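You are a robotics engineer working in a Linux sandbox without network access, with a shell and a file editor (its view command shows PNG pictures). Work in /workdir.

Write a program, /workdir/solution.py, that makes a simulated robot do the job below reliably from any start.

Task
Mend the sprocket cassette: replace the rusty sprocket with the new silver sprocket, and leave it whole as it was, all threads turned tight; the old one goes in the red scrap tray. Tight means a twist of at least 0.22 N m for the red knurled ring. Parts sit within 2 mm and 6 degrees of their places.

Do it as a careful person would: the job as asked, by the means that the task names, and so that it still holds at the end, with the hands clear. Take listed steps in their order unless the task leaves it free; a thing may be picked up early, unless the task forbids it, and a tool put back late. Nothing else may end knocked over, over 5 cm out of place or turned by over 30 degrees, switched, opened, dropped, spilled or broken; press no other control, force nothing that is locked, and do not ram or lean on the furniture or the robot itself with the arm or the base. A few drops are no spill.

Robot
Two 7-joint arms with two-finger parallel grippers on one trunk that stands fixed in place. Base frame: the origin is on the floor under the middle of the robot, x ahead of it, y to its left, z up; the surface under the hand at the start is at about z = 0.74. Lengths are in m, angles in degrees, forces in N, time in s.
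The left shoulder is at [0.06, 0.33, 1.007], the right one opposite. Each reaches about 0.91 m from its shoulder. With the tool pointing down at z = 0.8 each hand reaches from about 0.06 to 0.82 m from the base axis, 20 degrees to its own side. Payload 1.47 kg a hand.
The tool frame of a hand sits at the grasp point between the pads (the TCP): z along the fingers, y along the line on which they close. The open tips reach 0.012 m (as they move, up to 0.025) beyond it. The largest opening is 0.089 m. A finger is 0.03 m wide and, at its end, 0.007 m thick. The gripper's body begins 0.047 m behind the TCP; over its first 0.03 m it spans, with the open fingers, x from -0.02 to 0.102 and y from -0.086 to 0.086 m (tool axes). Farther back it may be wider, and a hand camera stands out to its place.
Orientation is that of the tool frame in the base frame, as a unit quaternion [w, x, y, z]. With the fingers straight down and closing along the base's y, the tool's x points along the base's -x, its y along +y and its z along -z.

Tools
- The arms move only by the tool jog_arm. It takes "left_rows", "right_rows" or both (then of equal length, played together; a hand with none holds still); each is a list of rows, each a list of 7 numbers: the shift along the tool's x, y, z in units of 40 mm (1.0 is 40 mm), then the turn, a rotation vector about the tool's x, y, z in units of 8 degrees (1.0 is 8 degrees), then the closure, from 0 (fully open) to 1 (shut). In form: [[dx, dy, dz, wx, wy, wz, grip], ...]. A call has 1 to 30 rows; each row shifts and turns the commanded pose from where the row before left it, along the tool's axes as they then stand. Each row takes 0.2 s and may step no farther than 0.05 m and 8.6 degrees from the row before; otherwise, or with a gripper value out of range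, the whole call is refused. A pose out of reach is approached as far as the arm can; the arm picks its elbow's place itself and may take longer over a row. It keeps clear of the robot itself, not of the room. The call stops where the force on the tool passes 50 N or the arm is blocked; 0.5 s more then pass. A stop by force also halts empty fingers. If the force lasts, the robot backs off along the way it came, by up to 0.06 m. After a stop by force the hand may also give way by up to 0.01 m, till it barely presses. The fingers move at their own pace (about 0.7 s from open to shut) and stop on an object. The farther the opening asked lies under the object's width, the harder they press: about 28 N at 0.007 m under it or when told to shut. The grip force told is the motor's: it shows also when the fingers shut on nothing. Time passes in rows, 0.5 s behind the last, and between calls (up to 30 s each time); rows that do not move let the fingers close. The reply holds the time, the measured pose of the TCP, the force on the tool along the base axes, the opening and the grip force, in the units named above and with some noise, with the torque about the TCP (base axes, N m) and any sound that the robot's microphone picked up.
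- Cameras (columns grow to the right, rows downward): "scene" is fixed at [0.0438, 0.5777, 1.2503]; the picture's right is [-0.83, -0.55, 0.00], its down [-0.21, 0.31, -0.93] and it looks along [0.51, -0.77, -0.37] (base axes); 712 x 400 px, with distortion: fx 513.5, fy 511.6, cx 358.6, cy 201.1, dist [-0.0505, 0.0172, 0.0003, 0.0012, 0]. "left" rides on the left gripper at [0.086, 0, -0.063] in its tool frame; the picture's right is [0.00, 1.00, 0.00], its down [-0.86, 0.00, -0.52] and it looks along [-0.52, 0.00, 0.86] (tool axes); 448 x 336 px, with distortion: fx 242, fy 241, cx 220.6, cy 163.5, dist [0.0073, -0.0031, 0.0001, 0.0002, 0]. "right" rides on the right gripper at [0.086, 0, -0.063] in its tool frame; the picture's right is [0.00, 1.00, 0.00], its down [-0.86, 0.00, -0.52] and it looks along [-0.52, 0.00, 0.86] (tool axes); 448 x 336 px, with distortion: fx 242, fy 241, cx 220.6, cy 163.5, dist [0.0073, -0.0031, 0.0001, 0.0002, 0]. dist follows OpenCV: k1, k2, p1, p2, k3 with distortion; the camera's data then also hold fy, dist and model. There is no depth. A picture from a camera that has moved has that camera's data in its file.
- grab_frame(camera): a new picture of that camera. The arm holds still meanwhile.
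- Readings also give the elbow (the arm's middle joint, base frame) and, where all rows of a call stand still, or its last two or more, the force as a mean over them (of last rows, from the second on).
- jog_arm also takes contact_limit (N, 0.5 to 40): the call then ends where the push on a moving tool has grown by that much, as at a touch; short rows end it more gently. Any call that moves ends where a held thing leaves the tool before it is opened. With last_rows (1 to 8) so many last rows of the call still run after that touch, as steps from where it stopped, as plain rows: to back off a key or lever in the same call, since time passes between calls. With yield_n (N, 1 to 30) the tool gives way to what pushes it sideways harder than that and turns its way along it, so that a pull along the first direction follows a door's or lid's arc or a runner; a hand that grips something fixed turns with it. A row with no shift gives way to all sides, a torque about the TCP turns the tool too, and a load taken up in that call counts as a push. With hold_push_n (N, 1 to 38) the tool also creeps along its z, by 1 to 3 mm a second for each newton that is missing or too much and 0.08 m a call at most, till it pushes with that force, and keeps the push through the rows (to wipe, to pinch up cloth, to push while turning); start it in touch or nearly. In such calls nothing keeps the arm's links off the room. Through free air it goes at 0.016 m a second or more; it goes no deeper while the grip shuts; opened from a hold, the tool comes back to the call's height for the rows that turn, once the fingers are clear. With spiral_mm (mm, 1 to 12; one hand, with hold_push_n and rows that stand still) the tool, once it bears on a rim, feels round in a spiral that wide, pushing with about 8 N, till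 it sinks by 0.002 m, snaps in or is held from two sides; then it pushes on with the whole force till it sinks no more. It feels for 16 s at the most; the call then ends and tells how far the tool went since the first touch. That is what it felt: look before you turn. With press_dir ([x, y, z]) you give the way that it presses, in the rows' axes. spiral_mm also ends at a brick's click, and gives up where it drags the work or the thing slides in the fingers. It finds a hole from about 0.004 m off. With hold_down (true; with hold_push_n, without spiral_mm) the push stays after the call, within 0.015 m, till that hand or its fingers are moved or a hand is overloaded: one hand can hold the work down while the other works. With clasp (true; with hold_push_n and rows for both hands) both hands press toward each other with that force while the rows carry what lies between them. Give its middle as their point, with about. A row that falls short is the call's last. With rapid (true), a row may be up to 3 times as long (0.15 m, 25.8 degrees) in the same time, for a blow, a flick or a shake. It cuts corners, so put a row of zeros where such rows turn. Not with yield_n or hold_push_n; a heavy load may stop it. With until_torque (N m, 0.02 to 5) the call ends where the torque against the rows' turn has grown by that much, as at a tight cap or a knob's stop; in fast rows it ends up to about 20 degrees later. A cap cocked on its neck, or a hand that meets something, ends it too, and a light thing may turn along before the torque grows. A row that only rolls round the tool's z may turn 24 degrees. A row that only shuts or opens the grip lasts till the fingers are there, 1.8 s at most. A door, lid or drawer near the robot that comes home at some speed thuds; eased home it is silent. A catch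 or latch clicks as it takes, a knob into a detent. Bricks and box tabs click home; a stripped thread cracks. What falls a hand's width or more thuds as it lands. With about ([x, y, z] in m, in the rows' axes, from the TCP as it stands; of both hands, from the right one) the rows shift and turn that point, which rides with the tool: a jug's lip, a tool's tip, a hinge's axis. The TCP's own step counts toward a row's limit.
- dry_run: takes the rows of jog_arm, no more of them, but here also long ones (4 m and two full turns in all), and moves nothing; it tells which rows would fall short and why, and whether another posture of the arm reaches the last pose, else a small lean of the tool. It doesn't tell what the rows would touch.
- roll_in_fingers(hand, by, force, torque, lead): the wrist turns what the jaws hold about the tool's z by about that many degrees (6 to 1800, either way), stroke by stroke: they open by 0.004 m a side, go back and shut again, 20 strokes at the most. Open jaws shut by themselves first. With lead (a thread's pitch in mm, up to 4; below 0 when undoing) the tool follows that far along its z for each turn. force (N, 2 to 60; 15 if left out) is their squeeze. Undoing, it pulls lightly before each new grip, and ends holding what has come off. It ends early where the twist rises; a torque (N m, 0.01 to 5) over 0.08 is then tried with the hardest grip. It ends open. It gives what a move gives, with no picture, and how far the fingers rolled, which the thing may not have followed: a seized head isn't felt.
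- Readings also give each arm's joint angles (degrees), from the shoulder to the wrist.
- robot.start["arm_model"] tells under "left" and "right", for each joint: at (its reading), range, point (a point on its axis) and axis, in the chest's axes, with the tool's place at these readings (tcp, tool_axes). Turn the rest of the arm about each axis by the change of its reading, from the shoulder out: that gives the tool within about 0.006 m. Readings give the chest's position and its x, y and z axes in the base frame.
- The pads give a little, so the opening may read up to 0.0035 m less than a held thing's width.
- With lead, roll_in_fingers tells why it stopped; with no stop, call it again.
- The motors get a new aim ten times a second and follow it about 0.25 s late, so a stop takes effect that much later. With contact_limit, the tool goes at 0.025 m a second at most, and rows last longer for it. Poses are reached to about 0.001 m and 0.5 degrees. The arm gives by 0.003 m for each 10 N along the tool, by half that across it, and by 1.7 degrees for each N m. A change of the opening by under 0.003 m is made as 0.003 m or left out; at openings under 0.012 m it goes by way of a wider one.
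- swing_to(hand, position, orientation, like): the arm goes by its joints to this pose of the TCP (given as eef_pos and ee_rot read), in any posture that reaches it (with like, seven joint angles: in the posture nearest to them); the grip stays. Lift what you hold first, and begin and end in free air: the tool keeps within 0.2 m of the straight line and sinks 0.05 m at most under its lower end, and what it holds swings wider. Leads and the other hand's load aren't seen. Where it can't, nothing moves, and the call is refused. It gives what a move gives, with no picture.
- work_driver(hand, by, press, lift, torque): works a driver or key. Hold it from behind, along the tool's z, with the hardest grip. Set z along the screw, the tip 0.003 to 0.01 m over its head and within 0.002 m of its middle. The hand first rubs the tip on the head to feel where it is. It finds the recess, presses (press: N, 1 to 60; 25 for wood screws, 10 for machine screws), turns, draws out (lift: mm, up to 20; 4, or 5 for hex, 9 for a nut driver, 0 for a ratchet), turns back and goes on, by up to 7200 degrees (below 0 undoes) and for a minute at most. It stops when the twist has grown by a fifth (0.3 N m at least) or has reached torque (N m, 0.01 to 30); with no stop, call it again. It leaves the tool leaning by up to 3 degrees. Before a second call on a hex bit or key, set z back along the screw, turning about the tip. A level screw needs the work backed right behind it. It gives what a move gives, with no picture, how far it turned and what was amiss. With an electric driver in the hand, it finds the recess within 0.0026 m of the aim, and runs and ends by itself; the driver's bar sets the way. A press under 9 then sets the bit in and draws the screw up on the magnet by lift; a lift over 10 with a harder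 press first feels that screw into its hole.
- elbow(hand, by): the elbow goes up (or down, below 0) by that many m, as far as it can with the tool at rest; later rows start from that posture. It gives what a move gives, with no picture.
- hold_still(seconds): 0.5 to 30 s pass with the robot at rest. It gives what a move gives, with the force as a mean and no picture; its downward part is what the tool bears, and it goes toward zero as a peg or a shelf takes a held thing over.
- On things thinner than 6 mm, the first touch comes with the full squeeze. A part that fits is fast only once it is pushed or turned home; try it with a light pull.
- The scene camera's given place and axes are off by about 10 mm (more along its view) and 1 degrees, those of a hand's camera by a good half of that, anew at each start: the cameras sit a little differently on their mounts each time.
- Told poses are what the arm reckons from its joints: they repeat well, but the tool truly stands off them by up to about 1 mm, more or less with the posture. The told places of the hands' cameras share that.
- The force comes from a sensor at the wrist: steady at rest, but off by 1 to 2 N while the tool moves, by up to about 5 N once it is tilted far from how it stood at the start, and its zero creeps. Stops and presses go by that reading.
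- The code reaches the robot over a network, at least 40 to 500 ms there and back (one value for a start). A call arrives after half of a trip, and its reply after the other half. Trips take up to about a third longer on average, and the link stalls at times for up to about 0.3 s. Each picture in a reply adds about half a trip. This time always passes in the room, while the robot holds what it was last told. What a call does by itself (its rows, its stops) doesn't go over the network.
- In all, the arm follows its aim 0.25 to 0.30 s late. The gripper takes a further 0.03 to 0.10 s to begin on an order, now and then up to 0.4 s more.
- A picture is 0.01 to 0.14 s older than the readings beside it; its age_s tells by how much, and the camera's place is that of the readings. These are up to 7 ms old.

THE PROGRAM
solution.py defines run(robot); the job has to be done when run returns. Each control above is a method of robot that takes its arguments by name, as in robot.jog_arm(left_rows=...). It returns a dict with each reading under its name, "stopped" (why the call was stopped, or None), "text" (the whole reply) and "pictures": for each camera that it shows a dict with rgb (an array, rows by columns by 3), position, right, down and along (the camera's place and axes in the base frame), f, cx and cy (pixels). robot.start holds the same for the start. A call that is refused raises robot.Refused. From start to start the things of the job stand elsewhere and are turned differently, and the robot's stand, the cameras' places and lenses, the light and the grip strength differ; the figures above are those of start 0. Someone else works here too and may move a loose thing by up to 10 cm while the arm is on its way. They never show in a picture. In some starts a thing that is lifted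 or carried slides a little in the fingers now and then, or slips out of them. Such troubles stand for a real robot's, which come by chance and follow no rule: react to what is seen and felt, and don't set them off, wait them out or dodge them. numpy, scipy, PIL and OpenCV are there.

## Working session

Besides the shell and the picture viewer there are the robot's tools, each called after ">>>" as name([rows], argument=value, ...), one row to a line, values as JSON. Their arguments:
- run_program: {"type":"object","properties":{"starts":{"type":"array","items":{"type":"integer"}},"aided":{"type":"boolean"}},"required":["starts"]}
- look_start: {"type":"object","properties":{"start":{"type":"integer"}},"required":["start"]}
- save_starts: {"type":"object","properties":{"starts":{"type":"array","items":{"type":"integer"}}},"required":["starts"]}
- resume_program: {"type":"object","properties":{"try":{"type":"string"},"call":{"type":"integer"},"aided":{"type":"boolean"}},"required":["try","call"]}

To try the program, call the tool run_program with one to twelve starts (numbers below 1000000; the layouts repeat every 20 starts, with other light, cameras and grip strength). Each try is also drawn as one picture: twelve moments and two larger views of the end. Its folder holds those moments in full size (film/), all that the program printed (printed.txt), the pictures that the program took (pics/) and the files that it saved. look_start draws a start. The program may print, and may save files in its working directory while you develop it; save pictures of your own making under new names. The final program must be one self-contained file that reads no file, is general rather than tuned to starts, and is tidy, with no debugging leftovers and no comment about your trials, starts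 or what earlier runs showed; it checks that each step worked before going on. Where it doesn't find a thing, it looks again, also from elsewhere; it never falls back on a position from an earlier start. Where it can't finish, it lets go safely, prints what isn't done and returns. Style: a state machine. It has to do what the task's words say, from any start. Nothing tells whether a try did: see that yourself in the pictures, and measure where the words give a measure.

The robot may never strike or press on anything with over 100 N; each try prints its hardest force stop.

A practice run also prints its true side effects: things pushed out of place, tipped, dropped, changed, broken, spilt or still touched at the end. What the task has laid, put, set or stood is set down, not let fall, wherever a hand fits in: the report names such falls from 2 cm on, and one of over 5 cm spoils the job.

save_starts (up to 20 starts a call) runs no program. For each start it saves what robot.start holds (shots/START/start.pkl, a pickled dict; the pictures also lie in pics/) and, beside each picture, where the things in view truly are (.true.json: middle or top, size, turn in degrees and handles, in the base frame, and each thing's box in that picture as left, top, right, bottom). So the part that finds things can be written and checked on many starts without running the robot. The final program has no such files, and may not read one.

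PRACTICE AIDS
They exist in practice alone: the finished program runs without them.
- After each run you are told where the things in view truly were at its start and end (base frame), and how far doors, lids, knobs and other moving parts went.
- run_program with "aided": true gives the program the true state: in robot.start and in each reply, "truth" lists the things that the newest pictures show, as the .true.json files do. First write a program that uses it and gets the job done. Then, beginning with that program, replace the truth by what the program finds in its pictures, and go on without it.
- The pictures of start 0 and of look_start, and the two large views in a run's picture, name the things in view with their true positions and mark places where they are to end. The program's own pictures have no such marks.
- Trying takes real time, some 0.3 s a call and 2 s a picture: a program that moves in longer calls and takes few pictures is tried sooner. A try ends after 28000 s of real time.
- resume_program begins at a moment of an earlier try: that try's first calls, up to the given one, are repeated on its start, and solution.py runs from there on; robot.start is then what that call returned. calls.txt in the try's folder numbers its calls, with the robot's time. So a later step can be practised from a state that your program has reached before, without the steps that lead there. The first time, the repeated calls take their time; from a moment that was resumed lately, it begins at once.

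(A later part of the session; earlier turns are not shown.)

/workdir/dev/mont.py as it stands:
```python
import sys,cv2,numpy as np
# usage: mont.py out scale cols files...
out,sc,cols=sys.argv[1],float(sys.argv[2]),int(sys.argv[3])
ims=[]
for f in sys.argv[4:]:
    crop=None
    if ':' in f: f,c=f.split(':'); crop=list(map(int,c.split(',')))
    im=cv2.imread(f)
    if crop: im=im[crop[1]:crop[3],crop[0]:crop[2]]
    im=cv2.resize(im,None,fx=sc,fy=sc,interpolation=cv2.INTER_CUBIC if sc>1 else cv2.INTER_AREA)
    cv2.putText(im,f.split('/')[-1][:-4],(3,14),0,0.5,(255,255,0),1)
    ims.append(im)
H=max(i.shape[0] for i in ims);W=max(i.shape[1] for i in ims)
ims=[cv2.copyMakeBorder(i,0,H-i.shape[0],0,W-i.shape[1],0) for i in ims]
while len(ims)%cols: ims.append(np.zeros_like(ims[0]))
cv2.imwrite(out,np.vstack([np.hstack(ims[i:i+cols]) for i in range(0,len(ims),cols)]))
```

```bash
cd /workdir; cat > dev/base.py <<'EOF'
import numpy as np, cv2, math, time, json, pickle
from scipy.spatial.transform import Rotation as Rot

def quat_R(q): return Rot.from_quat([q[1],q[2],q[3],q[0]]).as_matrix()
DOWN=np.diag([-1.,1,-1])
def Rz(d): return Rot.from_euler('z',d,degrees=True).as_matrix()
def tool_R(yaw,lean=(0,0)): return Rot.from_rotvec([lean[0],lean[1],0],degrees=True).as_matrix()@Rz(yaw)@DOWN
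def split_R(R):
    z=R[:,2]; ax=np.cross([0,0,-1.],z); s=np.linalg.norm(ax)
    lean=ax/max(s,1e-12)*math.degrees(math.atan2(s,-z[2]))
    T=Rot.from_rotvec(lean,degrees=True).as_matrix().T@R@DOWN
    return math.degrees(math.atan2(T[1,0],T[0,0])),lean[:2]
SH={'left':np.array([0.06,0.33,1.007]),'right':np.array([0.06,-0.33,1.007])}
SG={'left':1,'right':-1}
class B:
    def __init__(s,robot):
        s.r=robot; s.last=robot.start; s.grip={'left':0.,'right':0.}
        s.truth={}
        s.upd(robot.start)
    def upd(s,rep):
        if 'left_eef_pos' in rep or 'right_eef_pos' in rep:
            s.last={**s.last,**rep}
        t=rep.get('truth')
        if t:
            for x in t: s.truth[x['name']]=x
        return rep
    def pose(s,h):
        p=np.array(s.last[h+'_eef_pos'],float); yaw,lean=split_R(quat_R(s.last[h+'_ee_rot']))
        d=p-SH[h]; guess=math.degrees(math.atan2(d[1],d[0]))+SG[h]*(s.last[h+'_joint angles'][6]+180)
        return p,yaw+360*round((guess-yaw)/360),lean
    def rows(s,h,p1,y1,l1,step=0.04,ang=8.0,grip=None):
        p0,y0,l0=s.pose(h)
        g=s.grip[h] if grip is None else grip
        n=max(1,int(math.ceil(max(np.linalg.norm(p1-p0)/step,(abs(y1-y0)+np.linalg.norm(l1-l0))/ang))))
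        out=[]
        for i in range(n):
            Ra=tool_R(y0+(y1-y0)*i/n,l0+(l1-l0)*i/n); Rb=tool_R(y0+(y1-y0)*(i+1)/n,l0+(l1-l0)*(i+1)/n)
            out.append([*map(float,Ra.T@(p1-p0)/n/0.04),*map(float,Rot.from_matrix(Ra.T@Rb).as_rotvec(degrees=True)/8),g])
        return out
    def jog(s,h,rows,**k):
        rep=s.upd(s.r.jog_arm(**{h+'_rows':rows},**k)); s.grip[h]=rows[-1][6]
        if 'reach' in rep['text']: extra(rep)
        return rep
    def go(s,h,p,yaw=None,lean=(0,0),step=0.04,ang=8.0,grip=None,settle=1,**k):
        if yaw is None: yaw=s.pose(h)[1]
        rows=s.rows(h,np.array(p,float),yaw,np.array(lean,float),step,ang,grip)
        if 'contact_limit' not in k: rows+=[[0,0,0,0,0,0,rows[-1][6]]]*settle
        for i in range(0,len(rows),30):
            rep=s.jog(h,rows[i:i+30],**k)
            if rep['stopped']: break
        return rep
    def fine(s,h,p,yaw,lean=(0,0),**k):
        for i in range(4):
            rep=s.go(h,p,yaw,lean,**k)
            q,y,l=s.pose(h); e=np.linalg.norm(q-p)
            if e<0.00025 and abs(y-yaw)<0.25 and np.linalg.norm(l-lean)<0.25: break
        print('   fine',i+1,((q-p)*1000).round(2),round(y-yaw,2),(l-lean).round(2))
        return rep
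    def setgrip(s,h,g): return s.jog(h,[[0,0,0,0,0,0,g]])
    def still(s,h,n=3): return s.jog(h,[[0,0,0,0,0,0,s.grip[h]]]*n)
    def show(s,h,tag=''):
        l=s.last; p,y,le=s.pose(h)
        print(tag,'t',l['time_s'],p.round(4),'yaw %.2f'%y,le.round(2),'F',l[h+'_ft_force'],'T',l[h+'_torque'],'gap',l[h+'_finger_gap'],'gf',l[h+'_finger_force'],(l.get('stopped') or '')[:70])
    def pic(s,c):
        rep=s.upd(s.r.grab_frame(camera=c)); return rep['pictures'][c]
def tip(gap):
    y=0.035465-(0.0889-gap)/2
    return 0.012+math.sqrt(0.055**2-y*y)-0.042039
def cl(gap): return float(np.clip(1-gap/0.0889,0,1))
def extra(rep):
    skip=('left_eef','left_ee_','right_eef','right_ee_','chest','left_elbow','right_elbow','time_s','left_ft','right_ft','left_torque','right_torque','left_finger','right_finger','left_joint a','right_joint a')
    t=[l for l in rep['text'].split('\n') if not l.startswith(skip) and 'joints allow' not in l]
    if t: print('   >>',' | '.join(t)[:600])
def tr(b,*names):
    for n in names:
        x=b.truth[n]; print('   truth',n,x['centre'],x['yaw'],x['tilt'],x['foot_top_z'])
def at(c,z): return np.array([c[0],c[1],z])
def peg(k):
    xy={'silver':(0.076,-0.038),'a':(0,-0.038),'b':(-0.076,-0.038),'ring':(0.038,0.038),'c':(-0.038,0.038)}[k]
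    return np.array([0.518,0.137,0])+Rz(-73)@np.array([*xy,0])
EOF
cat > dev/e3.py <<'EOF'
def run(robot):
    b=B(robot); h='left'; b.grip[h]=cl(0.033)
    c=np.array([0.53,-0.07,0])
    p,_,_=b.pose(h)
    b.go(h,at(p,0.96),step=0.01); b.show(h,'lifted')
    b.go(h,at(c,0.96),17); b.pic(h); tr(b,'red knurled ring')
    q=peg('ring')
    b.go(h,at(q,0.96),17); b.fine(h,at(q,0.81),17); b.pic(h); tr(b,'red knurled ring')
    rep=b.go(h,at(q,0.78),17,step=0.002,contact_limit=3); b.show(h,'ring down'); b.pic(h); tr(b,'red knurled ring')
    b.setgrip(h,cl(0.05)); b.go(h,at(q,0.84)); b.pic(h); tr(b,'red knurled ring')
    for name,d,top,k in [('black sprocket',0.052,0.8866,'a'),('gold sprocket',0.056,0.8816,'c'),('rusty sprocket',0.060,0.8766,'b')]:
        b.go(h,at(b.pose(h)[0],0.96)); b.go(h,at(c,0.96),0,grip=cl(d+0.008)); b.fine(h,at(c,0.925),0); b.pic(h)
        z=top-0.004+tip(d)
        b.go(h,at(c,z),0,step=0.005,contact_limit=4); b.show(h,name+' around')
        b.setgrip(h,cl(d-0.008)); b.show(h,'grip'); b.pic(h); tr(b,name)
        for dz in (0.003,0.008,0.015,0.04):
            b.go(h,at(c,z+dz),0,step=0.002 if dz<0.02 else 0.01); b.show(h,'lift')
        b.pic(h); tr(b,name)
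        q=peg(k)
        b.go(h,at(c,0.96),0);b.go(h,at(q,0.96),17); b.fine(h,at(q,0.80),17); b.pic(h); tr(b,name)
        rep=b.go(h,at(q,0.775),17,step=0.002,contact_limit=3); b.show(h,'down'); b.pic(h); tr(b,name)
        b.setgrip(h,cl(d+0.01)); b.go(h,at(q,0.83)); b.pic(h); tr(b,name)
    b.go(h,at(b.pose(h)[0],0.96)); b.go(h,at(c,0.96),0,grip=0); b.go(h,at(c,0.91),0); b.pic(h)
    b.go(h,at(c+[0.03,0,0],0.92),0,(0,12)); b.pic(h)
EOF
cat dev/base.py dev/e3.py > solution.py
```

```text
(no output)
```

>>> resume_program(try="003_start0", call=22, aided=true)

```text
start 0: the program ran to its end; ended at 349 s after 101 calls; force stops 0; side effects: none; picture: runs/006_start0/film.png
truly, at the start (base frame, m): new silver sprocket middle [0.504, 0.053, 0.766], turned -73.0 degrees; gold sprocket middle [0.53, -0.07, 0.879], turned -90.0 degrees; black sprocket middle [0.53, -0.07, 0.884], turned -90.0 degrees; red knurled ring middle [0.53, -0.07, 0.888], turned -90.0 degrees; rusty sprocket middle [0.53, -0.07, 0.874], turned -90.0 degrees; scrap tray top [0.445, -0.216, 0.744], turned -64.0 degrees; sprocket board middle [0.518, 0.137, 0.754], turned -73.0 degrees; red scrap tray middle [0.445, -0.216, 0.752], turned -64.0 degrees; red peg cap middle [0.505, 0.318, 0.763], turned -90.0 degrees; brass striker ring middle [0.551, 0.318, 0.763], turned -90.0 degrees; red peg cap middle [0.505, 0.37, 0.763], turned -90.0 degrees
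truly, at the end (base frame, m): new silver sprocket middle [0.504, 0.054, 0.766], turned -73.0 degrees; gold sprocket middle [0.544, 0.183, 0.768], turned -73.0 degrees; black sprocket middle [0.482, 0.125, 0.766], turned -73.0 degrees; red knurled ring middle [0.566, 0.112, 0.766], turned 104.0 degrees; rusty sprocket middle [0.459, 0.198, 0.766], turned -73.0 degrees; scrap tray top [0.445, -0.216, 0.744], turned -64.0 degrees; red scrap tray middle [0.445, -0.216, 0.752], turned -64.0 degrees; sprocket board middle [0.518, 0.137, 0.754], turned -73.0 degrees; cassette leaflet middle [0.818, 0.003, 0.873], turned -88.0 degrees; bell dome middle [0.615, 0.344, 0.765], turned -90.0 degrees
 -0.3] T [-0.02, -0.01, 0.01] gap 0.0556 gf 27.6 
   truth gold sprocket [0.53, -0.07, 0.879] -90.0 0 [0.877, 0.882]
lift t 290.4 [ 0.5301 -0.0698  0.9018] yaw 0.23 [-0.23 -0.23] F [-0.5, 0.1, -0.3] T [0.04, -0.07, -0.01] gap 0.0556 gf 26.9 
lift t 291.9 [ 0.5301 -0.0699  0.9075] yaw 0.23 [-0.12  0.46] F [-0.2, -0.2, -0.7] T [0.03, -0.03, 0.0] gap 0.0556 gf 27.6 
lift t 293.6 [ 0.5303 -0.0705  0.9144] yaw -0.34 [ 0.23 -0.  ] F [-0.1, 0.0, -0.6] T [0.0, -0.01, -0.01] gap 0.0556 gf 27.8 
lift t 295.1 [ 0.5295 -0.0698  0.9391] yaw 0.11 [ 0.11 -0.11] F [0.0, -0.2, -0.4] T [0.04, 0.0, 0.0] gap 0.0556 gf 27.4 
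   truth gold sprocket [0.53, -0.07, 0.919] -90.0 0 [0.916, 0.921]
   fine 4 [ 0.07 -0.05  0.3 ] 0.25 [-0.11 -0.02]
   truth gold sprocket [0.543, 0.184, 0.78] -72.0 0 [0.778, 0.783]
down t 306.3 [0.5439 0.1841 0.7907] yaw 17.25 [ 0.13 -0.1 ] F [-0.3, 0.1, -0.2] T [0.02, -0.03, 0.0] gap 0.0556 gf 28.2 stopped in row 8 (left hand): the force on the tool changed by as much
   truth gold sprocket [0.544, 0.184, 0.771] -72.0 0 [0.768, 0.773]
   truth gold sprocket [0.544, 0.183, 0.768] -73.0 10 [0.76, 0.776]
   fine 4 [-0.7  0.1 -0.1] -0.23 [-0.   -0.11]
rusty sprocket around t 320.0 [ 0.5309 -0.0702  0.8936] yaw 0.11 [0.34 0.11] F [0.1, -0.3, 0.0] T [0.05, 0.02, 0.0] gap 0.0689 gf 0.0 
grip t 321.6 [ 0.5306 -0.0701  0.8939] yaw 0.00 [0.23 0.34] F [-0.1, 0.2, 0.3] T [0.01, -0.04, 0.0] gap 0.0595 gf 27.5 
   truth rusty sprocket [0.53, -0.07, 0.875] -90.0 0 [0.872, 0.877]
lift t 323.2 [ 0.5303 -0.0697  0.896 ] yaw -0.00 [-0.23  0.11] F [0.0, 0.4, -0.6] T [-0.03, -0.01, 0.0] gap 0.0595 gf 27.8 
lift t 324.7 [ 0.5301 -0.0698  0.9013] yaw 0.11 [ 0.12 -0.46] F [2.1, 1.3, -0.7] T [0.03, -0.02, 0.0] gap 0.0595 gf 27.0 
lift t 326.6 [ 0.5293 -0.0705  0.9081] yaw 0.11 [0.23 0.34] F [0.0, 0.4, -0.4] T [-0.05, 0.0, -0.01] gap 0.0595 gf 27.3 
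lift t 328.1 [ 0.5307 -0.0695  0.9337] yaw 0.11 [-0.11 -0.  ] F [-0.1, -0.1, -0.6] T [0.03, -0.02, -0.01] gap 0.0595 gf 26.7 
   truth rusty sprocket [0.53, -0.07, 0.914] -90.0 1 [0.912, 0.917]
   fine 3 [-0.04 -0.17  0.  ] 0.14 [ 0.13 -0.1 ]
   truth rusty sprocket [0.459, 0.198, 0.781] -73.0 0 [0.778, 0.783]
down t 338.9 [0.4597 0.1982 0.7856] yaw 17.14 [ 0.13 -0.1 ] F [-0.2, 0.1, 0.2] T [0.04, -0.03, 0.01] gap 0.0595 gf 27.5 stopped in row 10 (left hand): the force on the tool changed by as muc
   truth rusty sprocket [0.459, 0.198, 0.767] -73.0 0 [0.764, 0.769]
   truth rusty sprocket [0.459, 0.198, 0.766] -73.0 0 [0.764, 0.769]
```

```bash
cd /workdir; cut -c1-200 runs/006_start0/printed.txt | head -32; ls runs/006_start0/pics/*left.png | wc -l
```

```text
lifted t 221.6 [ 0.5304 -0.0692  0.9601] yaw 301.02 [0.37 0.19] F [-0.3, -0.3, -0.3] T [0.04, -0.04, -0.01] gap 0.04 gf 28.2 
   truth red knurled ring [0.53, -0.07, 0.936] 105.0 0 [0.93, 0.943]
   fine 4 [-1.05  0.33 -0.3 ] 0.14 [-0.18 -0.37]
   truth red knurled ring [0.565, 0.112, 0.786] 105.0 0 [0.78, 0.793]
ring down t 241.0 [0.5658 0.112  0.7898] yaw 16.80 [ 0.02 -0.11] F [-0.2, -0.3, 0.1] T [-0.01, -0.05, -0.01] gap 0.04 gf 27.5 stopped in row 12 (left hand): the force on the tool changed by as muc
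   truth red knurled ring [0.566, 0.112, 0.766] 104.0 0 [0.76, 0.773]
   truth red knurled ring [0.566, 0.112, 0.766] 104.0 0 [0.76, 0.772]
   fine 4 [-0.2 -0.5  0. ] 0.0 [0.   0.11]
black sprocket around t 254.0 [ 0.5297 -0.0699  0.9047] yaw 0.00 [0.   0.11] F [-0.3, -0.1, -0.3] T [0.03, -0.05, 0.01] gap 0.0601 gf 0.2 
grip t 255.8 [ 0.5297 -0.0699  0.9049] yaw 0.00 [0.   0.11] F [-0.5, 0.0, -0.3] T [0.02, -0.08, 0.0] gap 0.0515 gf 27.5 
   truth black sprocket [0.53, -0.07, 0.884] -90.0 0 [0.882, 0.887]
lift t 257.5 [ 0.5302 -0.0704  0.9083] yaw 0.00 [0.   0.11] F [-0.5, 0.2, -0.2] T [0.03, -0.02, 0.0] gap 0.0515 gf 27.4 
lift t 259.0 [ 0.5296 -0.0696  0.9122] yaw 0.00 [ 0.34 -0.46] F [-0.1, 0.1, -0.4] T [0.0, -0.02, -0.01] gap 0.0515 gf 27.0 
lift t 260.7 [ 0.5304 -0.07    0.9201] yaw 0.00 [0.   0.11] F [-0.3, -0.2, -0.5] T [0.03, -0.05, 0.01] gap 0.0515 gf 27.7 
lift t 262.3 [ 0.5301 -0.07    0.9448] yaw 0.00 [-0.23 -0.11] F [-0.4, -0.6, -1.0] T [0.07, -0.07, 0.0] gap 0.0515 gf 27.4 
   truth black sprocket [0.531, -0.07, 0.924] -90.0 1 [0.921, 0.927]
   fine 4 [-0.06  0.31  0.3 ] 0.02 [0.34 0.05]
   truth black sprocket [0.482, 0.126, 0.779] -73.0 0 [0.777, 0.782]
down t 273.7 [0.4818 0.1255 0.7872] yaw 17.02 [0.34 0.05] F [-0.1, 0.0, -0.4] T [0.01, -0.04, 0.0] gap 0.0515 gf 27.3 stopped in row 10 (left hand): the force on the tool changed by as muc
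   truth black sprocket [0.482, 0.126, 0.766] -73.0 0 [0.764, 0.769]
   truth black sprocket [0.482, 0.125, 0.766] -73.0 0 [0.764, 0.769]
   fine 4 [-0.1  0.4  0. ] 0.23 [ 0.11 -0.11]
gold sprocket around t 287.2 [ 0.53   -0.07    0.8993] yaw -0.34 [ 0.23 -0.  ] F [-0.1, -0.2, 0.0] T [0.05, -0.02, 0.01] gap 0.0647 gf 0.1 
grip t 288.8 [ 0.53   -0.07    0.8993] yaw -0.34 [ 0.23 -0.  ] F [0.0, 0.2, -0.3] T [-0.02, -0.01, 0.01] gap 0.0556 gf 27.6 
   truth gold sprocket [0.53, -0.07, 0.879] -90.0 0 [0.877, 0.882]
lift t 290.4 [ 0.5301 -0.0698  0.9018] yaw 0.23 [-0.23 -0.23] F [-0.5, 0.1, -0.3] T [0.04, -0.07, -0.01] gap 0.0556 gf 26.9 
lift t 291.9 [ 0.5301 -0.0699  0.9075] yaw 0.23 [-0.12  0.46] F [-0.2, -0.2, -0.7] T [0.03, -0.03, 0.0] gap 0.0556 gf 27.6 
lift t 293.6 [ 0.5303 -0.0705  0.9144] yaw -0.34 [ 0.23 -0.  ] F [-0.1, 0.0, -0.6] T [0.0, -0.01, -0.01] gap 0.0556 gf 27.8 
lift t 295.1 [ 0.5295 -0.0698  0.9391] yaw 0.11 [ 0.11 -0.11] F [0.0, -0.2, -0.4] T [0.04, 0.0, 0.0] gap 0.0556 gf 27.4 
   truth gold sprocket [0.53, -0.07, 0.919] -90.0 0 [0.916, 0.921]
   fine 4 [ 0.07 -0.05  0.3 ] 0.25 [-0.11 -0.02]
   truth gold sprocket [0.543, 0.184, 0.78] -72.0 0 [0.778, 0.783]
24
```

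```bash
cd /workdir; ls runs/006_start0/pics/*left.png | xargs -n1 basename | tr '\n' ' '; python3 dev/mont.py /tmp/a.png 2.2 3 $(ls runs/006_start0/pics/*left.png | sed -n '3p;6p;7p;8p;9p;13p;18p;23p;24p' | sed 's/$/:90,80,360,320/')
```

```text
035_left.png 041_left.png 044_left.png 047_left.png 054_left.png 058_left.png 063_left.png 071_left.png 073_left.png 076_left.png 084_left.png 087_left.png 092_left.png 100_left.png 102_left.png 105_left.png 113_left.png 116_left.png 121_left.png 128_left.png 130_left.png 133_left.png 137_left.png 139_left.png 
```

View /tmp/a.png

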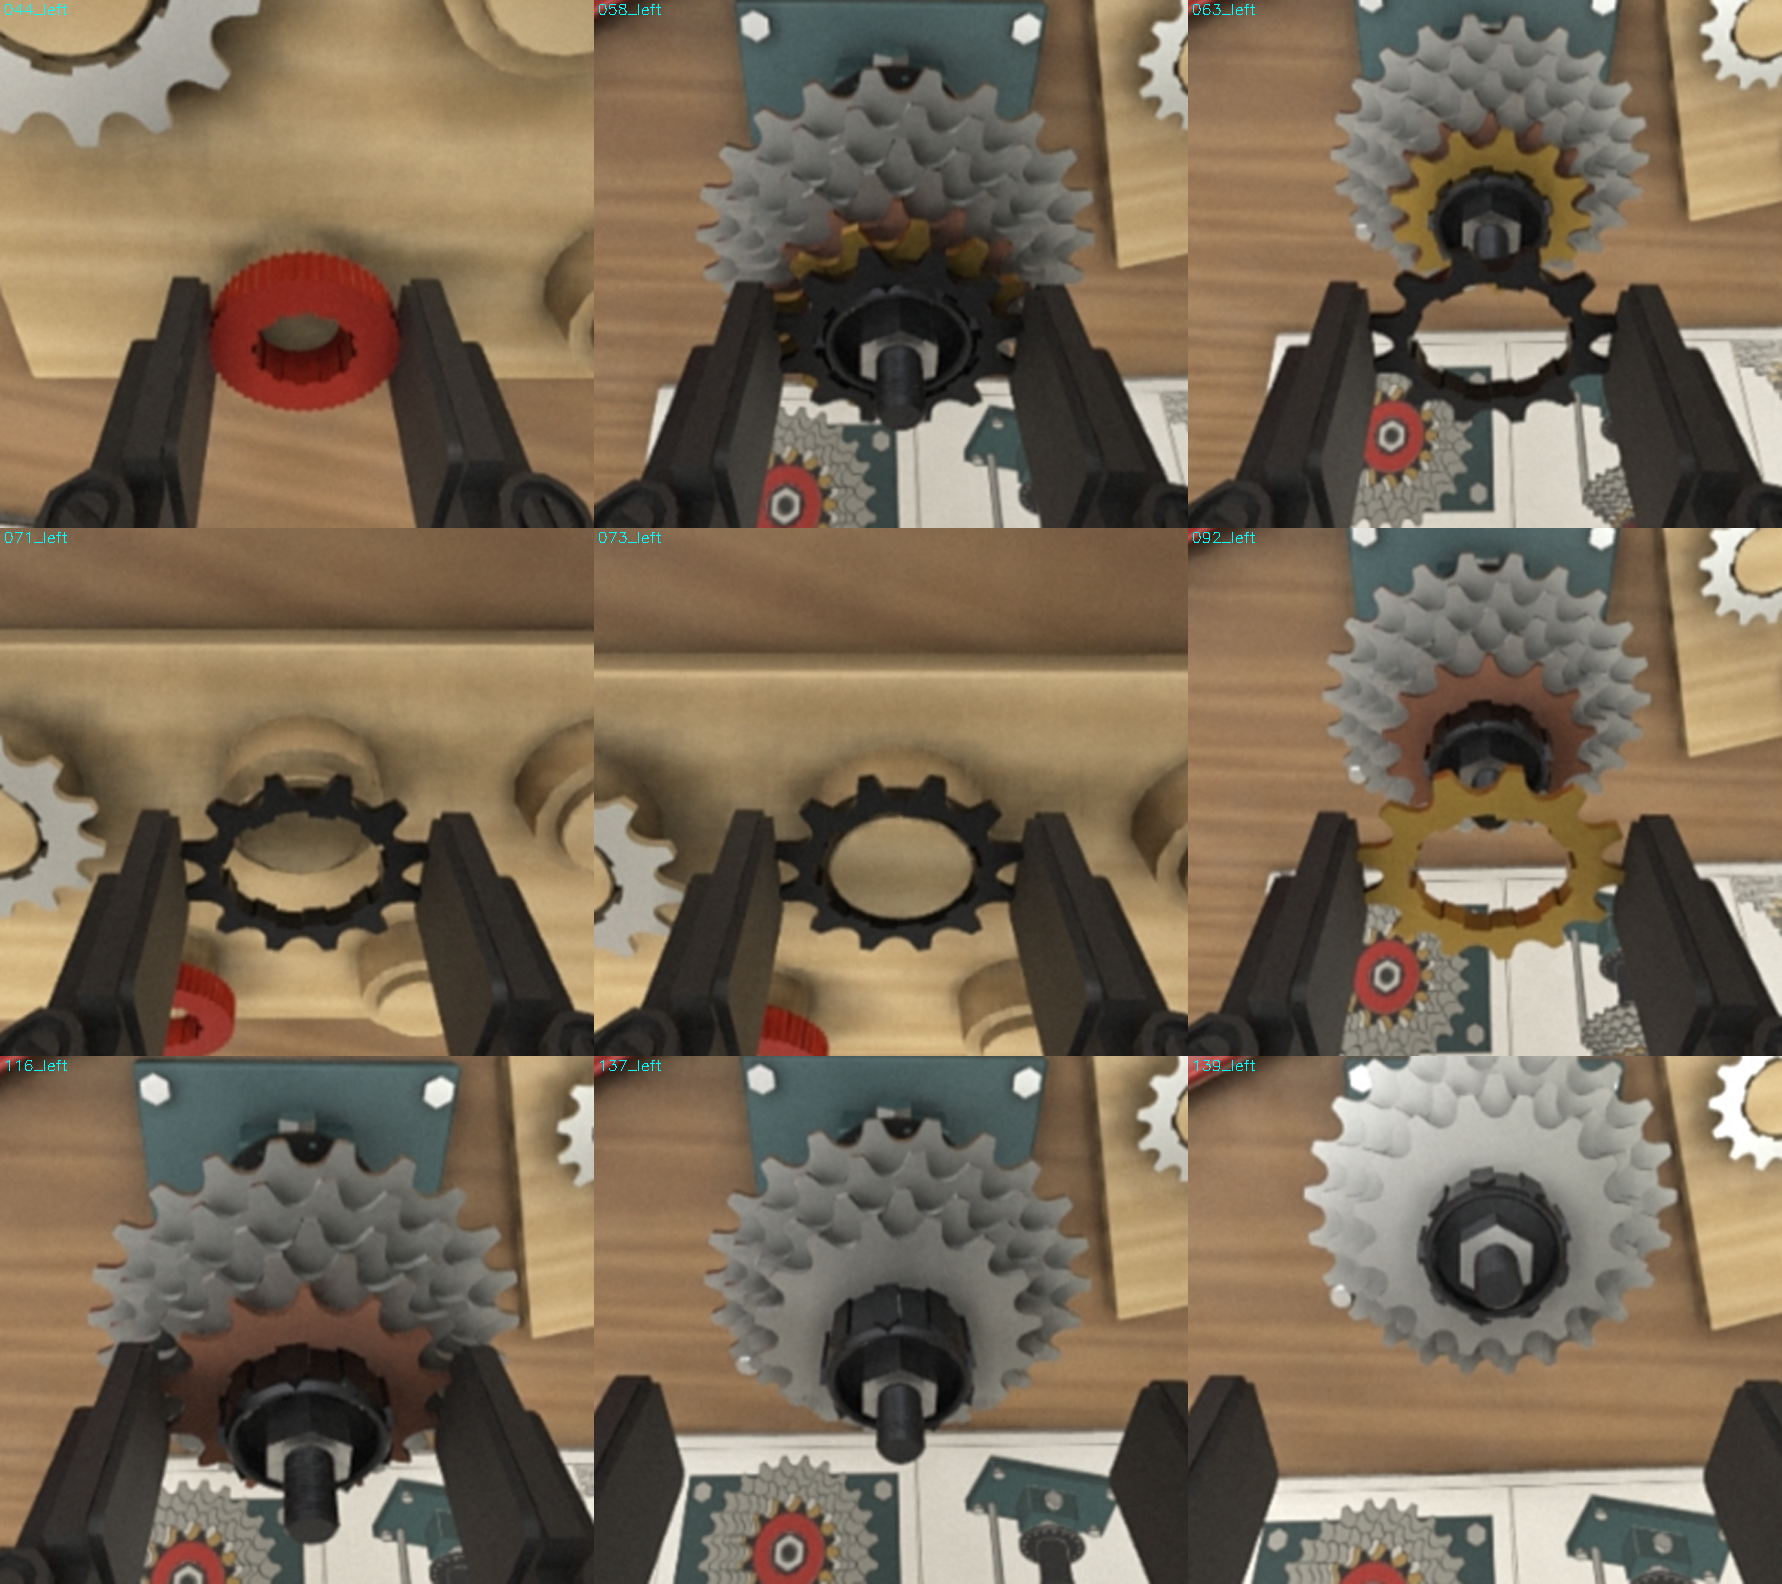

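```bash
cd /workdir; grep -n "328\.\|329\." runs/006_start0/calls.txt; cat > dev/e5.py <<'EOF'
def run(robot):
    b=B(robot); h='left'; b.grip[h]=cl(0.052); g=b.grip[h]
    c=np.array([0.53,-0.07,0])
    p0,y0,l0=b.pose(h); b.show(h)
    def t(tag,rows,**k):
        b.jog(h,rows,**k); p,y,l=b.pose(h); print(tag,((p-p0)*1000).round(2),round(y-y0,2),(l-l0).round(2))
    Z=[0,0,0,0,0,0,g]
    t('zero',[Z]); t('zero',[Z]*3)
    for d in (0.1,0.1,0.1,0.2,0.2,0.3,0.5,0.5,1,1,-1,-1,2,-2,-2):
        t(f'y{d}',[[0,d/40,0,0,0,0,g]])
    t('zero',[Z]*3)
    for d in (1,-1,1,-1,5,-5,5,-5):
        t(f'z{d}',[[0,0,d/40,0,0,0,g]],contact_limit=5)
    for d in (5,-5,5,-5):
        t(f'z{d} multi',[[0,0,d/200,0,0,0,g]]*5+[Z])
    for d in (0.2,0.2,-0.2,-0.2):
        t(f'yaw{d}',[[0,0,0,0,0,d/8,g]])
EOF
cat dev/base.py dev/e5.py > solution.py
```

```text
105:105 328.1 s jog_arm
106:106 328.3 s grab_frame
107:107 329.4 s jog_arm
```

>>> resume_program(try="006_start0", call=105, aided=true)

```text
start 0: the program ran to its end; ended at 364 s after 34 calls; force stops 0; side effects: cassette rusty is still touched; picture: runs/007_start0/film.png
truly, at the start (base frame, m): new silver sprocket middle [0.504, 0.053, 0.766], turned -73.0 degrees; gold sprocket middle [0.53, -0.07, 0.879], turned -90.0 degrees; black sprocket middle [0.53, -0.07, 0.884], turned -90.0 degrees; red knurled ring middle [0.53, -0.07, 0.888], turned -90.0 degrees; rusty sprocket middle [0.53, -0.07, 0.874], turned -90.0 degrees; scrap tray top [0.445, -0.216, 0.744], turned -64.0 degrees; sprocket board middle [0.518, 0.137, 0.754], turned -73.0 degrees; red scrap tray middle [0.445, -0.216, 0.752], turned -64.0 degrees; red peg cap middle [0.505, 0.318, 0.763], turned -90.0 degrees; brass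 striker ring middle [0.551, 0.318, 0.763], turned -90.0 degrees; red peg cap middle [0.505, 0.37, 0.763], turned -90.0 degrees
truly, at the end (base frame, m): new silver sprocket middle [0.504, 0.054, 0.766], turned -73.0 degrees; gold sprocket middle [0.544, 0.183, 0.768], turned -73.0 degrees; black sprocket middle [0.482, 0.125, 0.766], turned -73.0 degrees; red knurled ring middle [0.566, 0.112, 0.766], turned 104.0 degrees; rusty sprocket middle [0.53, -0.07, 0.914], turned -90.0 degrees; scrap tray top [0.445, -0.216, 0.744], turned -64.0 degrees; red scrap tray middle [0.445, -0.216, 0.752], turned -64.0 degrees; sprocket board middle [0.518, 0.137, 0.754], turned -73.0 degrees; cassette leaflet middle [0.818, 0.003, 0.873], turned -88.0 degrees
 t 328.1 [ 0.5307 -0.0694  0.9337] yaw 0.11 [-0.11 -0.  ] F [-0.1, -0.1, -0.6] T [0.03, -0.02, -0.01] gap 0.0595 gf 27.4 
zero [ 0.   0.1 -0.2] 0.0 [0. 0.]
zero [ 0.   0.1 -0.2] 0.0 [0. 0.]
y0.1 [ 0.   0.1 -0.2] 0.0 [0. 0.]
y0.1 [ 0.   0.1 -0.2] 0.0 [0. 0.]
y0.1 [ 0.   0.1 -0.2] 0.0 [0. 0.]
y0.2 [ 0.   0.1 -0.2] 0.0 [0. 0.]
y0.2 [ 0.   0.1 -0.2] 0.0 [0. 0.]
y0.3 [ 0.   0.1 -0.2] 0.0 [0. 0.]
y0.5 [-0.7  1.  -0.3] 0.0 [0. 0.]
y0.5 [ 0.5  1.6 -0.3] 0.0 [0. 0.]
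y1 [-0.3  2.3  0.6] 0.0 [0. 0.]
y1 [0.  3.8 0.5] -0.0 [-0.    0.11]
y-1 [-0.5  2.   0.4] 0.0 [0. 0.]
y-1 [-0.4  2.1  0.4] 0.0 [0. 0.]
y2 [-0.1  3.8  0.2] -0.0 [-0.    0.11]
y-2 [-0.4  1.8  0.5] 0.0 [0. 0.]
y-2 [-0.1 -0.8  0.2] 0.0 [0. 0.]
zero [-0.2 -0.5  0.2] 0.0 [0. 0.]
z1 [-0.2 -0.5 -1.1] 0.0 [0. 0.]
z-1 [ 0.  -0.6  0. ] 0.0 [0. 0.]
z1 [-0.2 -0.5 -1.3] 0.0 [0. 0.]
z-1 [-0.2 -0.6  0. ] 0.0 [0. 0.]
z5 [-0.4 -0.6 -4.8] -0.0 [-0.    0.11]
z-5 [-0.5 -0.3 -0.1] 0.0 [0. 0.]
z5 [-0.3 -0.7 -5.4] -0.0 [-0.    0.11]
z-5 [-0.3 -0.3  0.1] 0.0 [0. 0.]
z5 multi [-0.7 -0.2 -5.4] -0.0 [-0.    0.11]
z-5 multi [-0.6 -0.5  0.8] 0.0 [0. 0.]
z5 multi [-0.6 -0.6 -5.1] -0.0 [-0.    0.11]
z-5 multi [-0.4 -0.3  0.1] 0.0 [0. 0.]
yaw0.2 [-0.3 -0.2 -0.1] -0.57 [0. 0.]
yaw0.2 [-0.4 -0.3 -0.1] -0.57 [0. 0.]
yaw-0.2 [-0.4 -0.3 -0.1] -0.57 [0. 0.]
yaw-0.2 [-0.4 -0.3 -0.1] -0.57 [0. 0.]
```

```bash
cd /workdir; cat > dev/e6.py <<'EOF'
def shift(b,h,d,step=0.002,**k):
    p,y,l=b.pose(h); R=tool_R(y,l); d=np.array(d,float); n=max(1,int(math.ceil(np.linalg.norm(d)/step)))
    return b.jog(h,[[*map(float,R.T@d/n/0.04),0,0,0,b.grip[h]]]*n,**k)
def run(robot):
    b=B(robot); h='left'; b.grip[h]=cl(0.052); g=b.grip[h]
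    c=np.array([0.53,-0.07,0])
    for dx,dy,dyaw in [(0,0,0),(0,0,0),(1,0,0),(0,1,0),(-1,0,0),(0,-1,0),(0,0,3),(0,0,-3),(0,2,0),(2,0,0),(0,0,6),(0,0,-6),(0,0,12),(0,0,20),(0,0,0)]:
        b.go(h,at(c+np.array([dx,dy,0])/1000,0.914),dyaw,step=0.004); b.show(h,f'--{dx},{dy},{dyaw}')
        shift(b,h,[0,0,-0.023],contact_limit=5); b.show(h,'   end'); b.pic(h); tr(b,'rusty sprocket')
        p=b.pose(h)[0]
        shift(b,h,[0,0,0.914-p[2]],step=0.004)
EOF
cat dev/base.py dev/e6.py > solution.py
```

```text
(no output)
```

>>> resume_program(try="006_start0", call=105, aided=true)

```text
start 0: the program ran to its end; ended at 418 s after 60 calls; force stops 0; side effects: cassette rusty is still touched; picture: runs/008_start0/film.png
truly, at the start (base frame, m): new silver sprocket middle [0.504, 0.053, 0.766], turned -73.0 degrees; gold sprocket middle [0.53, -0.07, 0.879], turned -90.0 degrees; black sprocket middle [0.53, -0.07, 0.884], turned -90.0 degrees; red knurled ring middle [0.53, -0.07, 0.888], turned -90.0 degrees; rusty sprocket middle [0.53, -0.07, 0.874], turned -90.0 degrees; scrap tray top [0.445, -0.216, 0.744], turned -64.0 degrees; sprocket board middle [0.518, 0.137, 0.754], turned -73.0 degrees; red scrap tray middle [0.445, -0.216, 0.752], turned -64.0 degrees; red peg cap middle [0.505, 0.318, 0.763], turned -90.0 degrees; brass striker ring middle [0.551, 0.318, 0.763], turned -90.0 degrees; red peg cap middle [0.505, 0.37, 0.763], turned -90.0 degrees
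truly, at the end (base frame, m): new silver sprocket middle [0.504, 0.054, 0.766], turned -73.0 degrees; gold sprocket middle [0.544, 0.183, 0.768], turned -73.0 degrees; black sprocket middle [0.482, 0.125, 0.766], turned -73.0 degrees; red knurled ring middle [0.566, 0.112, 0.766], turned 104.0 degrees; rusty sprocket middle [0.529, -0.071, 0.894], turned -90.0 degrees; scrap tray top [0.445, -0.216, 0.744], turned -64.0 degrees; red scrap tray middle [0.445, -0.216, 0.752], turned -64.0 degrees; sprocket board middle [0.518, 0.137, 0.754], turned -73.0 degrees; cassette leaflet middle [0.818, 0.003, 0.873], turned -88.0 degrees; bell dome middle [0.615, 0.344, 0.765], turned -90.0 degrees; dome board middle [0.567, 0.344, 0.752], turned -90.0 degrees
.0, 0.01, 0.0] gap 0.0595 gf 27.6 
   end t 382.9 [ 0.5305 -0.0694  0.8936] yaw -0.00 [-0.23  0.11] F [1.7, -2.1, 2.6] T [-0.05, 0.0, 0.02] gap 0.0595 gf 26.8 
   truth rusty sprocket [0.53, -0.069, 0.875] -90.0 1 [0.872, 0.878]
--2,0,0 t 386.5 [ 0.5319 -0.0705  0.9141] yaw 0.00 [ 0.23 -0.23] F [0.2, 0.1, -0.2] T [-0.02, 0.02, 0.01] gap 0.0595 gf 27.1 
   end t 388.7 [ 0.5318 -0.07    0.9052] yaw 0.00 [ 0.23 -0.23] F [0.2, 0.0, 0.3] T [-0.01, 0.01, 0.01] gap 0.0595 gf 27.9 stopped in row 7 (left hand): the force on the tool changed by as much
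   truth rusty sprocket [0.531, -0.07, 0.886] -90.0 5 [0.882, 0.891]
--0,0,6 t 391.4 [ 0.5304 -0.0698  0.9137] yaw 5.84 [0.11 0.01] F [-0.7, 0.1, -0.4] T [0.0, -0.11, 0.01] gap 0.0595 gf 27.5 
   end t 393.6 [ 0.5308 -0.0701  0.9055] yaw 5.84 [0.11 0.12] F [0.2, -0.1, 0.2] T [-0.02, -0.05, 0.0] gap 0.0595 gf 27.5 stopped in row 8 (left hand): the force on the tool changed by as much
   truth rusty sprocket [0.53, -0.07, 0.887] -84.0 2 [0.883, 0.891]
--0,0,-6 t 396.6 [ 0.5301 -0.0703  0.9139] yaw -5.50 [ 0.11 -0.01] F [0.0, 0.0, -0.5] T [-0.01, 0.0, 0.0] gap 0.0595 gf 27.2 
   end t 398.9 [ 0.5307 -0.0698  0.9054] yaw -5.84 [ 0.1  -0.23] F [0.2, 0.2, -0.1] T [-0.05, -0.02, 0.01] gap 0.0595 gf 27.5 stopped in row 8 (left hand): the force on the tool changed by as much
   truth rusty sprocket [0.53, -0.07, 0.887] -96.0 1 [0.884, 0.89]
--0,0,12 t 402.0 [ 0.5297 -0.0702  0.9139] yaw 12.05 [-0.15  0.33] F [-0.1, 0.0, -0.4] T [0.0, -0.02, 0.01] gap 0.0595 gf 27.1 
   end t 404.1 [ 0.5298 -0.0705  0.9073] yaw 12.05 [-0.15  0.33] F [-0.3, 0.2, 0.4] T [-0.01, -0.06, 0.02] gap 0.0595 gf 26.9 stopped in row 7 (left hand): the force on the tool changed by as much
   truth rusty sprocket [0.529, -0.071, 0.889] -78.0 1 [0.886, 0.892]
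--0,0,20 t 406.8 [ 0.5297 -0.0693  0.9135] yaw 19.70 [ 0.04 -0.23] F [-0.3, 0.3, -0.5] T [-0.03, -0.05, 0.01] gap 0.0595 gf 27.4 
   end t 409.0 [ 0.5303 -0.0695  0.9062] yaw 19.70 [ 0.04 -0.23] F [0.0, 0.3, 0.2] T [-0.04, -0.02, 0.02] gap 0.0595 gf 27.3 stopped in row 8 (left hand): the force on the tool changed by as much
   truth rusty sprocket [0.53, -0.07, 0.888] -70.0 1 [0.885, 0.891]
--0,0,0 t 412.0 [ 0.5299 -0.0708  0.914 ] yaw 0.11 [-0.11  0.34] F [0.0, -0.3, -0.4] T [0.03, -0.01, 0.01] gap 0.0595 gf 27.5 
   end t 415.2 [ 0.5305 -0.07    0.8933] yaw -0.23 [0.   0.11] F [0.6, 2.2, 3.2] T [0.01, -0.02, 0.03] gap 0.0595 gf 27.9 
   truth rusty sprocket [0.53, -0.07, 0.875] -90.0 1 [0.872, 0.878]
```

```bash
cd /workdir; cut -c1-140 runs/008_start0/printed.txt | head -24
```

```text
--0,0,0 t 330.0 [ 0.5302 -0.0697  0.9143] yaw 0.11 [-0.11  0.11] F [0.0, 0.1, -0.7] T [0.0, 0.0, 0.0] gap 0.0595 gf 27.1 
   end t 333.1 [ 0.5303 -0.0699  0.8938] yaw -0.34 [ 0.11 -0.  ] F [-0.5, 1.4, 3.2] T [0.14, -0.07, 0.05] gap 0.0595 gf 27.4 
   truth rusty sprocket [0.53, -0.07, 0.875] -90.0 0 [0.872, 0.877]
--0,0,0 t 336.4 [ 0.53   -0.0701  0.9138] yaw 0.11 [0. 0.] F [-0.1, 0.2, -0.5] T [-0.01, -0.03, 0.0] gap 0.0595 gf 26.9 
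   end t 339.8 [ 0.5307 -0.0698  0.8938] yaw 0.11 [0. 0.] F [-0.2, -0.1, 0.2] T [0.02, -0.04, 0.01] gap 0.0595 gf 27.0 stopped in row 12 (le
   truth rusty sprocket [0.53, -0.07, 0.875] -90.0 0 [0.872, 0.877]
--1,0,0 t 343.1 [ 0.5311 -0.0708  0.9138] yaw 0.11 [0. 0.] F [0.0, -0.1, -0.5] T [0.01, -0.01, 0.0] gap 0.0595 gf 27.3 
   end t 346.4 [ 0.531  -0.0697  0.8937] yaw 0.11 [0. 0.] F [0.0, -0.4, 0.2] T [0.06, -0.01, 0.0] gap 0.0595 gf 27.1 stopped in row 12 (left
   truth rusty sprocket [0.53, -0.07, 0.875] -90.0 0 [0.872, 0.877]
--0,1,0 t 349.7 [ 0.5295 -0.0695  0.9141] yaw 0.11 [0. 0.] F [0.1, 0.2, -0.5] T [-0.03, 0.0, 0.0] gap 0.0595 gf 27.2 
   end t 352.8 [ 0.5305 -0.0698  0.8935] yaw 0.11 [0. 0.] F [-0.6, 0.5, 2.9] T [0.1, 0.01, 0.02] gap 0.0595 gf 27.4 
   truth rusty sprocket [0.53, -0.07, 0.875] -90.0 0 [0.872, 0.877]
---1,0,0 t 356.1 [ 0.5289 -0.07    0.9141] yaw 0.11 [0. 0.] F [0.0, 0.1, -0.4] T [-0.01, -0.01, -0.02] gap 0.0595 gf 27.1 
   end t 359.5 [ 0.5302 -0.0698  0.8935] yaw -0.23 [ 0.11 -0.23] F [2.3, 0.7, 0.5] T [0.07, -0.11, 0.02] gap 0.0595 gf 27.6 stopped in row 1
   truth rusty sprocket [0.53, -0.07, 0.875] -90.0 0 [0.872, 0.877]
--0,-1,0 t 362.9 [ 0.5303 -0.0708  0.9139] yaw -0.23 [ 0.11 -0.11] F [-0.2, -0.2, -0.6] T [0.03, -0.03, -0.01] gap 0.0595 gf 27.3 
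   end t 366.3 [ 0.5307 -0.0701  0.8933] yaw -0.23 [ 0.11 -0.11] F [0.3, 0.3, 0.3] T [-0.03, 0.01, 0.01] gap 0.0595 gf 27.9 stopped in row 1
   truth rusty sprocket [0.53, -0.07, 0.874] -90.0 0 [0.872, 0.877]
--0,0,3 t 369.6 [ 0.5301 -0.0696  0.9141] yaw 2.98 [ 0.12 -0.11] F [-0.4, 0.0, -0.5] T [0.01, -0.06, 0.0] gap 0.0595 gf 27.9 
   end t 371.9 [ 0.5308 -0.0697  0.905 ] yaw 2.98 [ 0.12 -0.11] F [0.2, -0.1, 0.5] T [0.0, -0.02, 0.0] gap 0.0595 gf 27.6 stopped in row 8 (
   truth rusty sprocket [0.53, -0.07, 0.886] -87.0 0 [0.883, 0.889]
--0,0,-3 t 374.6 [ 0.5296 -0.0699  0.9138] yaw -2.75 [-0.11  0.23] F [0.0, 0.1, -0.5] T [-0.02, -0.01, 0.01] gap 0.0595 gf 27.4 
   end t 376.9 [ 0.5305 -0.0697  0.9047] yaw -2.75 [-0.11  0.23] F [0.4, 0.1, 0.3] T [0.01, -0.02, 0.01] gap 0.0595 gf 27.3 stopped in row 8
   truth rusty sprocket [0.53, -0.07, 0.886] -93.0 1 [0.883, 0.889]
```

```bash
cd /workdir; cat >> dev/base.py <<'EOF'
def shift(b,h,d,step=0.002,**k):
    p,y,l=b.pose(h); R=tool_R(y,l); d=np.array(d,float); n=max(1,int(math.ceil(np.linalg.norm(d)/step)))
    return b.jog(h,[[*map(float,R.T@d/n/0.04),0,0,0,b.grip[h]]]*n,**k)
def twist(b,h,deg,dz=0,rate=20,**k):
    n=max(1,int(math.ceil(abs(deg)/rate)))
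    return b.jog(h,[[0,0,-dz/n/0.04,0,0,-deg/n/8,b.grip[h]]]*n,**k)
EOF
cat > dev/e7.py <<'EOF'
def run(robot):
    b=B(robot); h='left'; b.grip[h]=cl(0.033); g=b.grip[h]
    c=np.array([0.5303,-0.0699,0])
    b.go(h,at(c,0.945),140); b.go(h,at(c,0.928),140); b.show(h)
    shift(b,h,[0,0,-0.02],contact_limit=4); b.show(h,'down'); b.pic(h); tr(b,'red knurled ring')
    for i in range(20):
        rep=twist(b,h,-150,-0.00106*150/360,until_torque=0.15); b.show(h,f'stroke {i}'); b.pic(h); tr(b,'red knurled ring')
        if rep['stopped']: extra(rep); break
        b.setgrip(h,cl(0.048)); twist(b,h,150); b.setgrip(h,g)
    b.still(h); b.show(h,'still')
    for i in range(14):
        twist(b,h,-2); b.still(h,2); b.show(h,'tight'); b.pic(h); tr(b,'red knurled ring')
        if abs(b.last['left_torque'][2])>0.6: break
    b.setgrip(h,cl(0.048)); b.setgrip(h,g)
    for i in range(10):
        twist(b,h,1.5); b.still(h,2); b.show(h,'loose'); b.pic(h); tr(b,'red knurled ring')
EOF
cat dev/base.py dev/e7.py > solution.py
```

```text
(no output)
```

>>> resume_program(try="006_start0", call=23, aided=true)

```text
start 0: the program ran to its end; ended at 399 s after 151 calls; force stops 0; side effects: cassette ring is still touched; picture: runs/009_start0/film.png
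truly, at the start (base frame, m): new silver sprocket middle [0.504, 0.053, 0.766], turned -73.0 degrees; gold sprocket middle [0.53, -0.07, 0.879], turned -90.0 degrees; black sprocket middle [0.53, -0.07, 0.884], turned -90.0 degrees; red knurled ring middle [0.53, -0.07, 0.888], turned -90.0 degrees; rusty sprocket middle [0.53, -0.07, 0.874], turned -90.0 degrees; scrap tray top [0.445, -0.216, 0.744], turned -64.0 degrees; sprocket board middle [0.518, 0.137, 0.754], turned -73.0 degrees; red scrap tray middle [0.445, -0.216, 0.752], turned -64.0 degrees; red peg cap middle [0.505, 0.318, 0.763], turned -90.0 degrees; brass striker ring middle [0.551, 0.318, 0.763], turned -90.0 degrees; red peg cap middle [0.505, 0.37, 0.763], turned -90.0 degrees
truly, at the end (base frame, m): new silver sprocket middle [0.504, 0.053, 0.766], turned -73.0 degrees; gold sprocket middle [0.53, -0.07, 0.879], turned -91.0 degrees; black sprocket middle [0.53, -0.07, 0.884], turned -91.0 degrees; red knurled ring middle [0.53, -0.07, 0.888], turned -147.0 degrees; rusty sprocket middle [0.53, -0.07, 0.874], turned -91.0 degrees; scrap tray top [0.445, -0.216, 0.744], turned -64.0 degrees; red scrap tray middle [0.445, -0.216, 0.752], turned -64.0 degrees; sprocket board middle [0.518, 0.137, 0.754], turned -73.0 degrees; cassette leaflet middle [0.818, 0.003, 0.873], turned -88.0 degrees; bell dome middle [0.615, 0.344, 0.765], turned -90.0 degrees; dome board middle [0.567, 0.344, 0.752], turned -90.0 degrees
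6  0.9111] yaw 50.05 [-0.05  0.1 ] F [-5.1, 3.5, 1.9] T [0.1, 0.07, 0.32] gap 0.0395 gf 26.8 
   truth red knurled ring [0.53, -0.07, 0.888] -147.0 0 [0.882, 0.895]
tight t 370.6 [ 0.5285 -0.0717  0.9112] yaw 48.41 [0.12 0.3 ] F [-4.8, 4.0, 1.8] T [0.1, 0.15, 0.23] gap 0.04 gf 26.7 
   truth red knurled ring [0.53, -0.07, 0.888] -147.0 0 [0.882, 0.895]
tight t 372.9 [ 0.5284 -0.0715  0.9111] yaw 46.05 [-0.04  0.11] F [-3.7, 2.3, 0.1] T [0.03, 0.02, 0.15] gap 0.04 gf 26.7 
   truth red knurled ring [0.53, -0.07, 0.888] -147.0 0 [0.882, 0.895]
loose t 377.8 [ 0.5286 -0.0715  0.9112] yaw 46.56 [0.12 0.3 ] F [-4.0, 3.0, 1.6] T [0.04, 0.09, -0.18] gap 0.04 gf 23.9 
   truth red knurled ring [0.53, -0.07, 0.888] -147.0 0 [0.882, 0.895]
loose t 380.1 [ 0.5284 -0.0717  0.9111] yaw 48.57 [0.21 0.09] F [-2.7, 1.3, 0.5] T [0.05, 0.08, 0.07] gap 0.04 gf 24.3 
   truth red knurled ring [0.53, -0.07, 0.888] -147.0 0 [0.882, 0.895]
loose t 382.4 [ 0.5287 -0.0715  0.9111] yaw 49.90 [0.16 0.2 ] F [-4.5, 3.4, 1.5] T [-0.15, -0.09, -0.12] gap 0.04 gf 23.8 
   truth red knurled ring [0.53, -0.07, 0.888] -147.0 0 [0.882, 0.895]
loose t 384.7 [ 0.529  -0.0712  0.9111] yaw 51.44 [0.   0.26] F [-4.0, 2.5, 0.7] T [-0.13, -0.09, -0.07] gap 0.0395 gf 23.5 
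   truth red knurled ring [0.53, -0.07, 0.888] -147.0 0 [0.882, 0.895]
loose t 387.0 [ 0.5288 -0.0714  0.9111] yaw 52.72 [-0.2   0.15] F [-3.3, 1.1, 0.0] T [0.08, 0.05, -0.06] gap 0.0395 gf 24.2 
   truth red knurled ring [0.53, -0.07, 0.888] -147.0 0 [0.882, 0.895]
loose t 389.4 [ 0.5286 -0.0717  0.9112] yaw 54.67 [-0.1  -0.05] F [-2.1, -1.2, -0.2] T [0.05, 0.13, -0.01] gap 0.0395 gf 23.7 
   truth red knurled ring [0.53, -0.07, 0.888] -147.0 0 [0.882, 0.895]
loose t 391.7 [ 0.529  -0.0714  0.9112] yaw 55.95 [-0.15  0.05] F [-1.9, -1.8, -0.2] T [-0.16, -0.09, 0.02] gap 0.0393 gf 22.5 
   truth red knurled ring [0.53, -0.07, 0.888] -147.0 0 [0.882, 0.895]
loose t 394.0 [ 0.5292 -0.0712  0.9112] yaw 57.49 [0.26 0.01] F [-4.7, 1.3, 1.6] T [0.04, 0.12, -0.06] gap 0.0393 gf 22.9 
   truth red knurled ring [0.53, -0.07, 0.888] -147.0 0 [0.882, 0.895]
loose t 396.4 [ 0.5295 -0.071   0.911 ] yaw 59.08 [0.1  0.06] F [-3.2, 0.9, -0.2] T [-0.15, -0.2, -0.16] gap 0.0387 gf 22.8 
   truth red knurled ring [0.53, -0.07, 0.888] -147.0 0 [0.882, 0.895]
loose t 398.7 [ 0.5297 -0.0707  0.911 ] yaw 60.10 [-0.06  0.1 ] F [-2.8, 2.0, 0.6] T [0.09, 0.21, -0.33] gap 0.0393 gf 22.2 
   truth red knurled ring [0.53, -0.07, 0.888] -147.0 0 [0.882, 0.895]
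```

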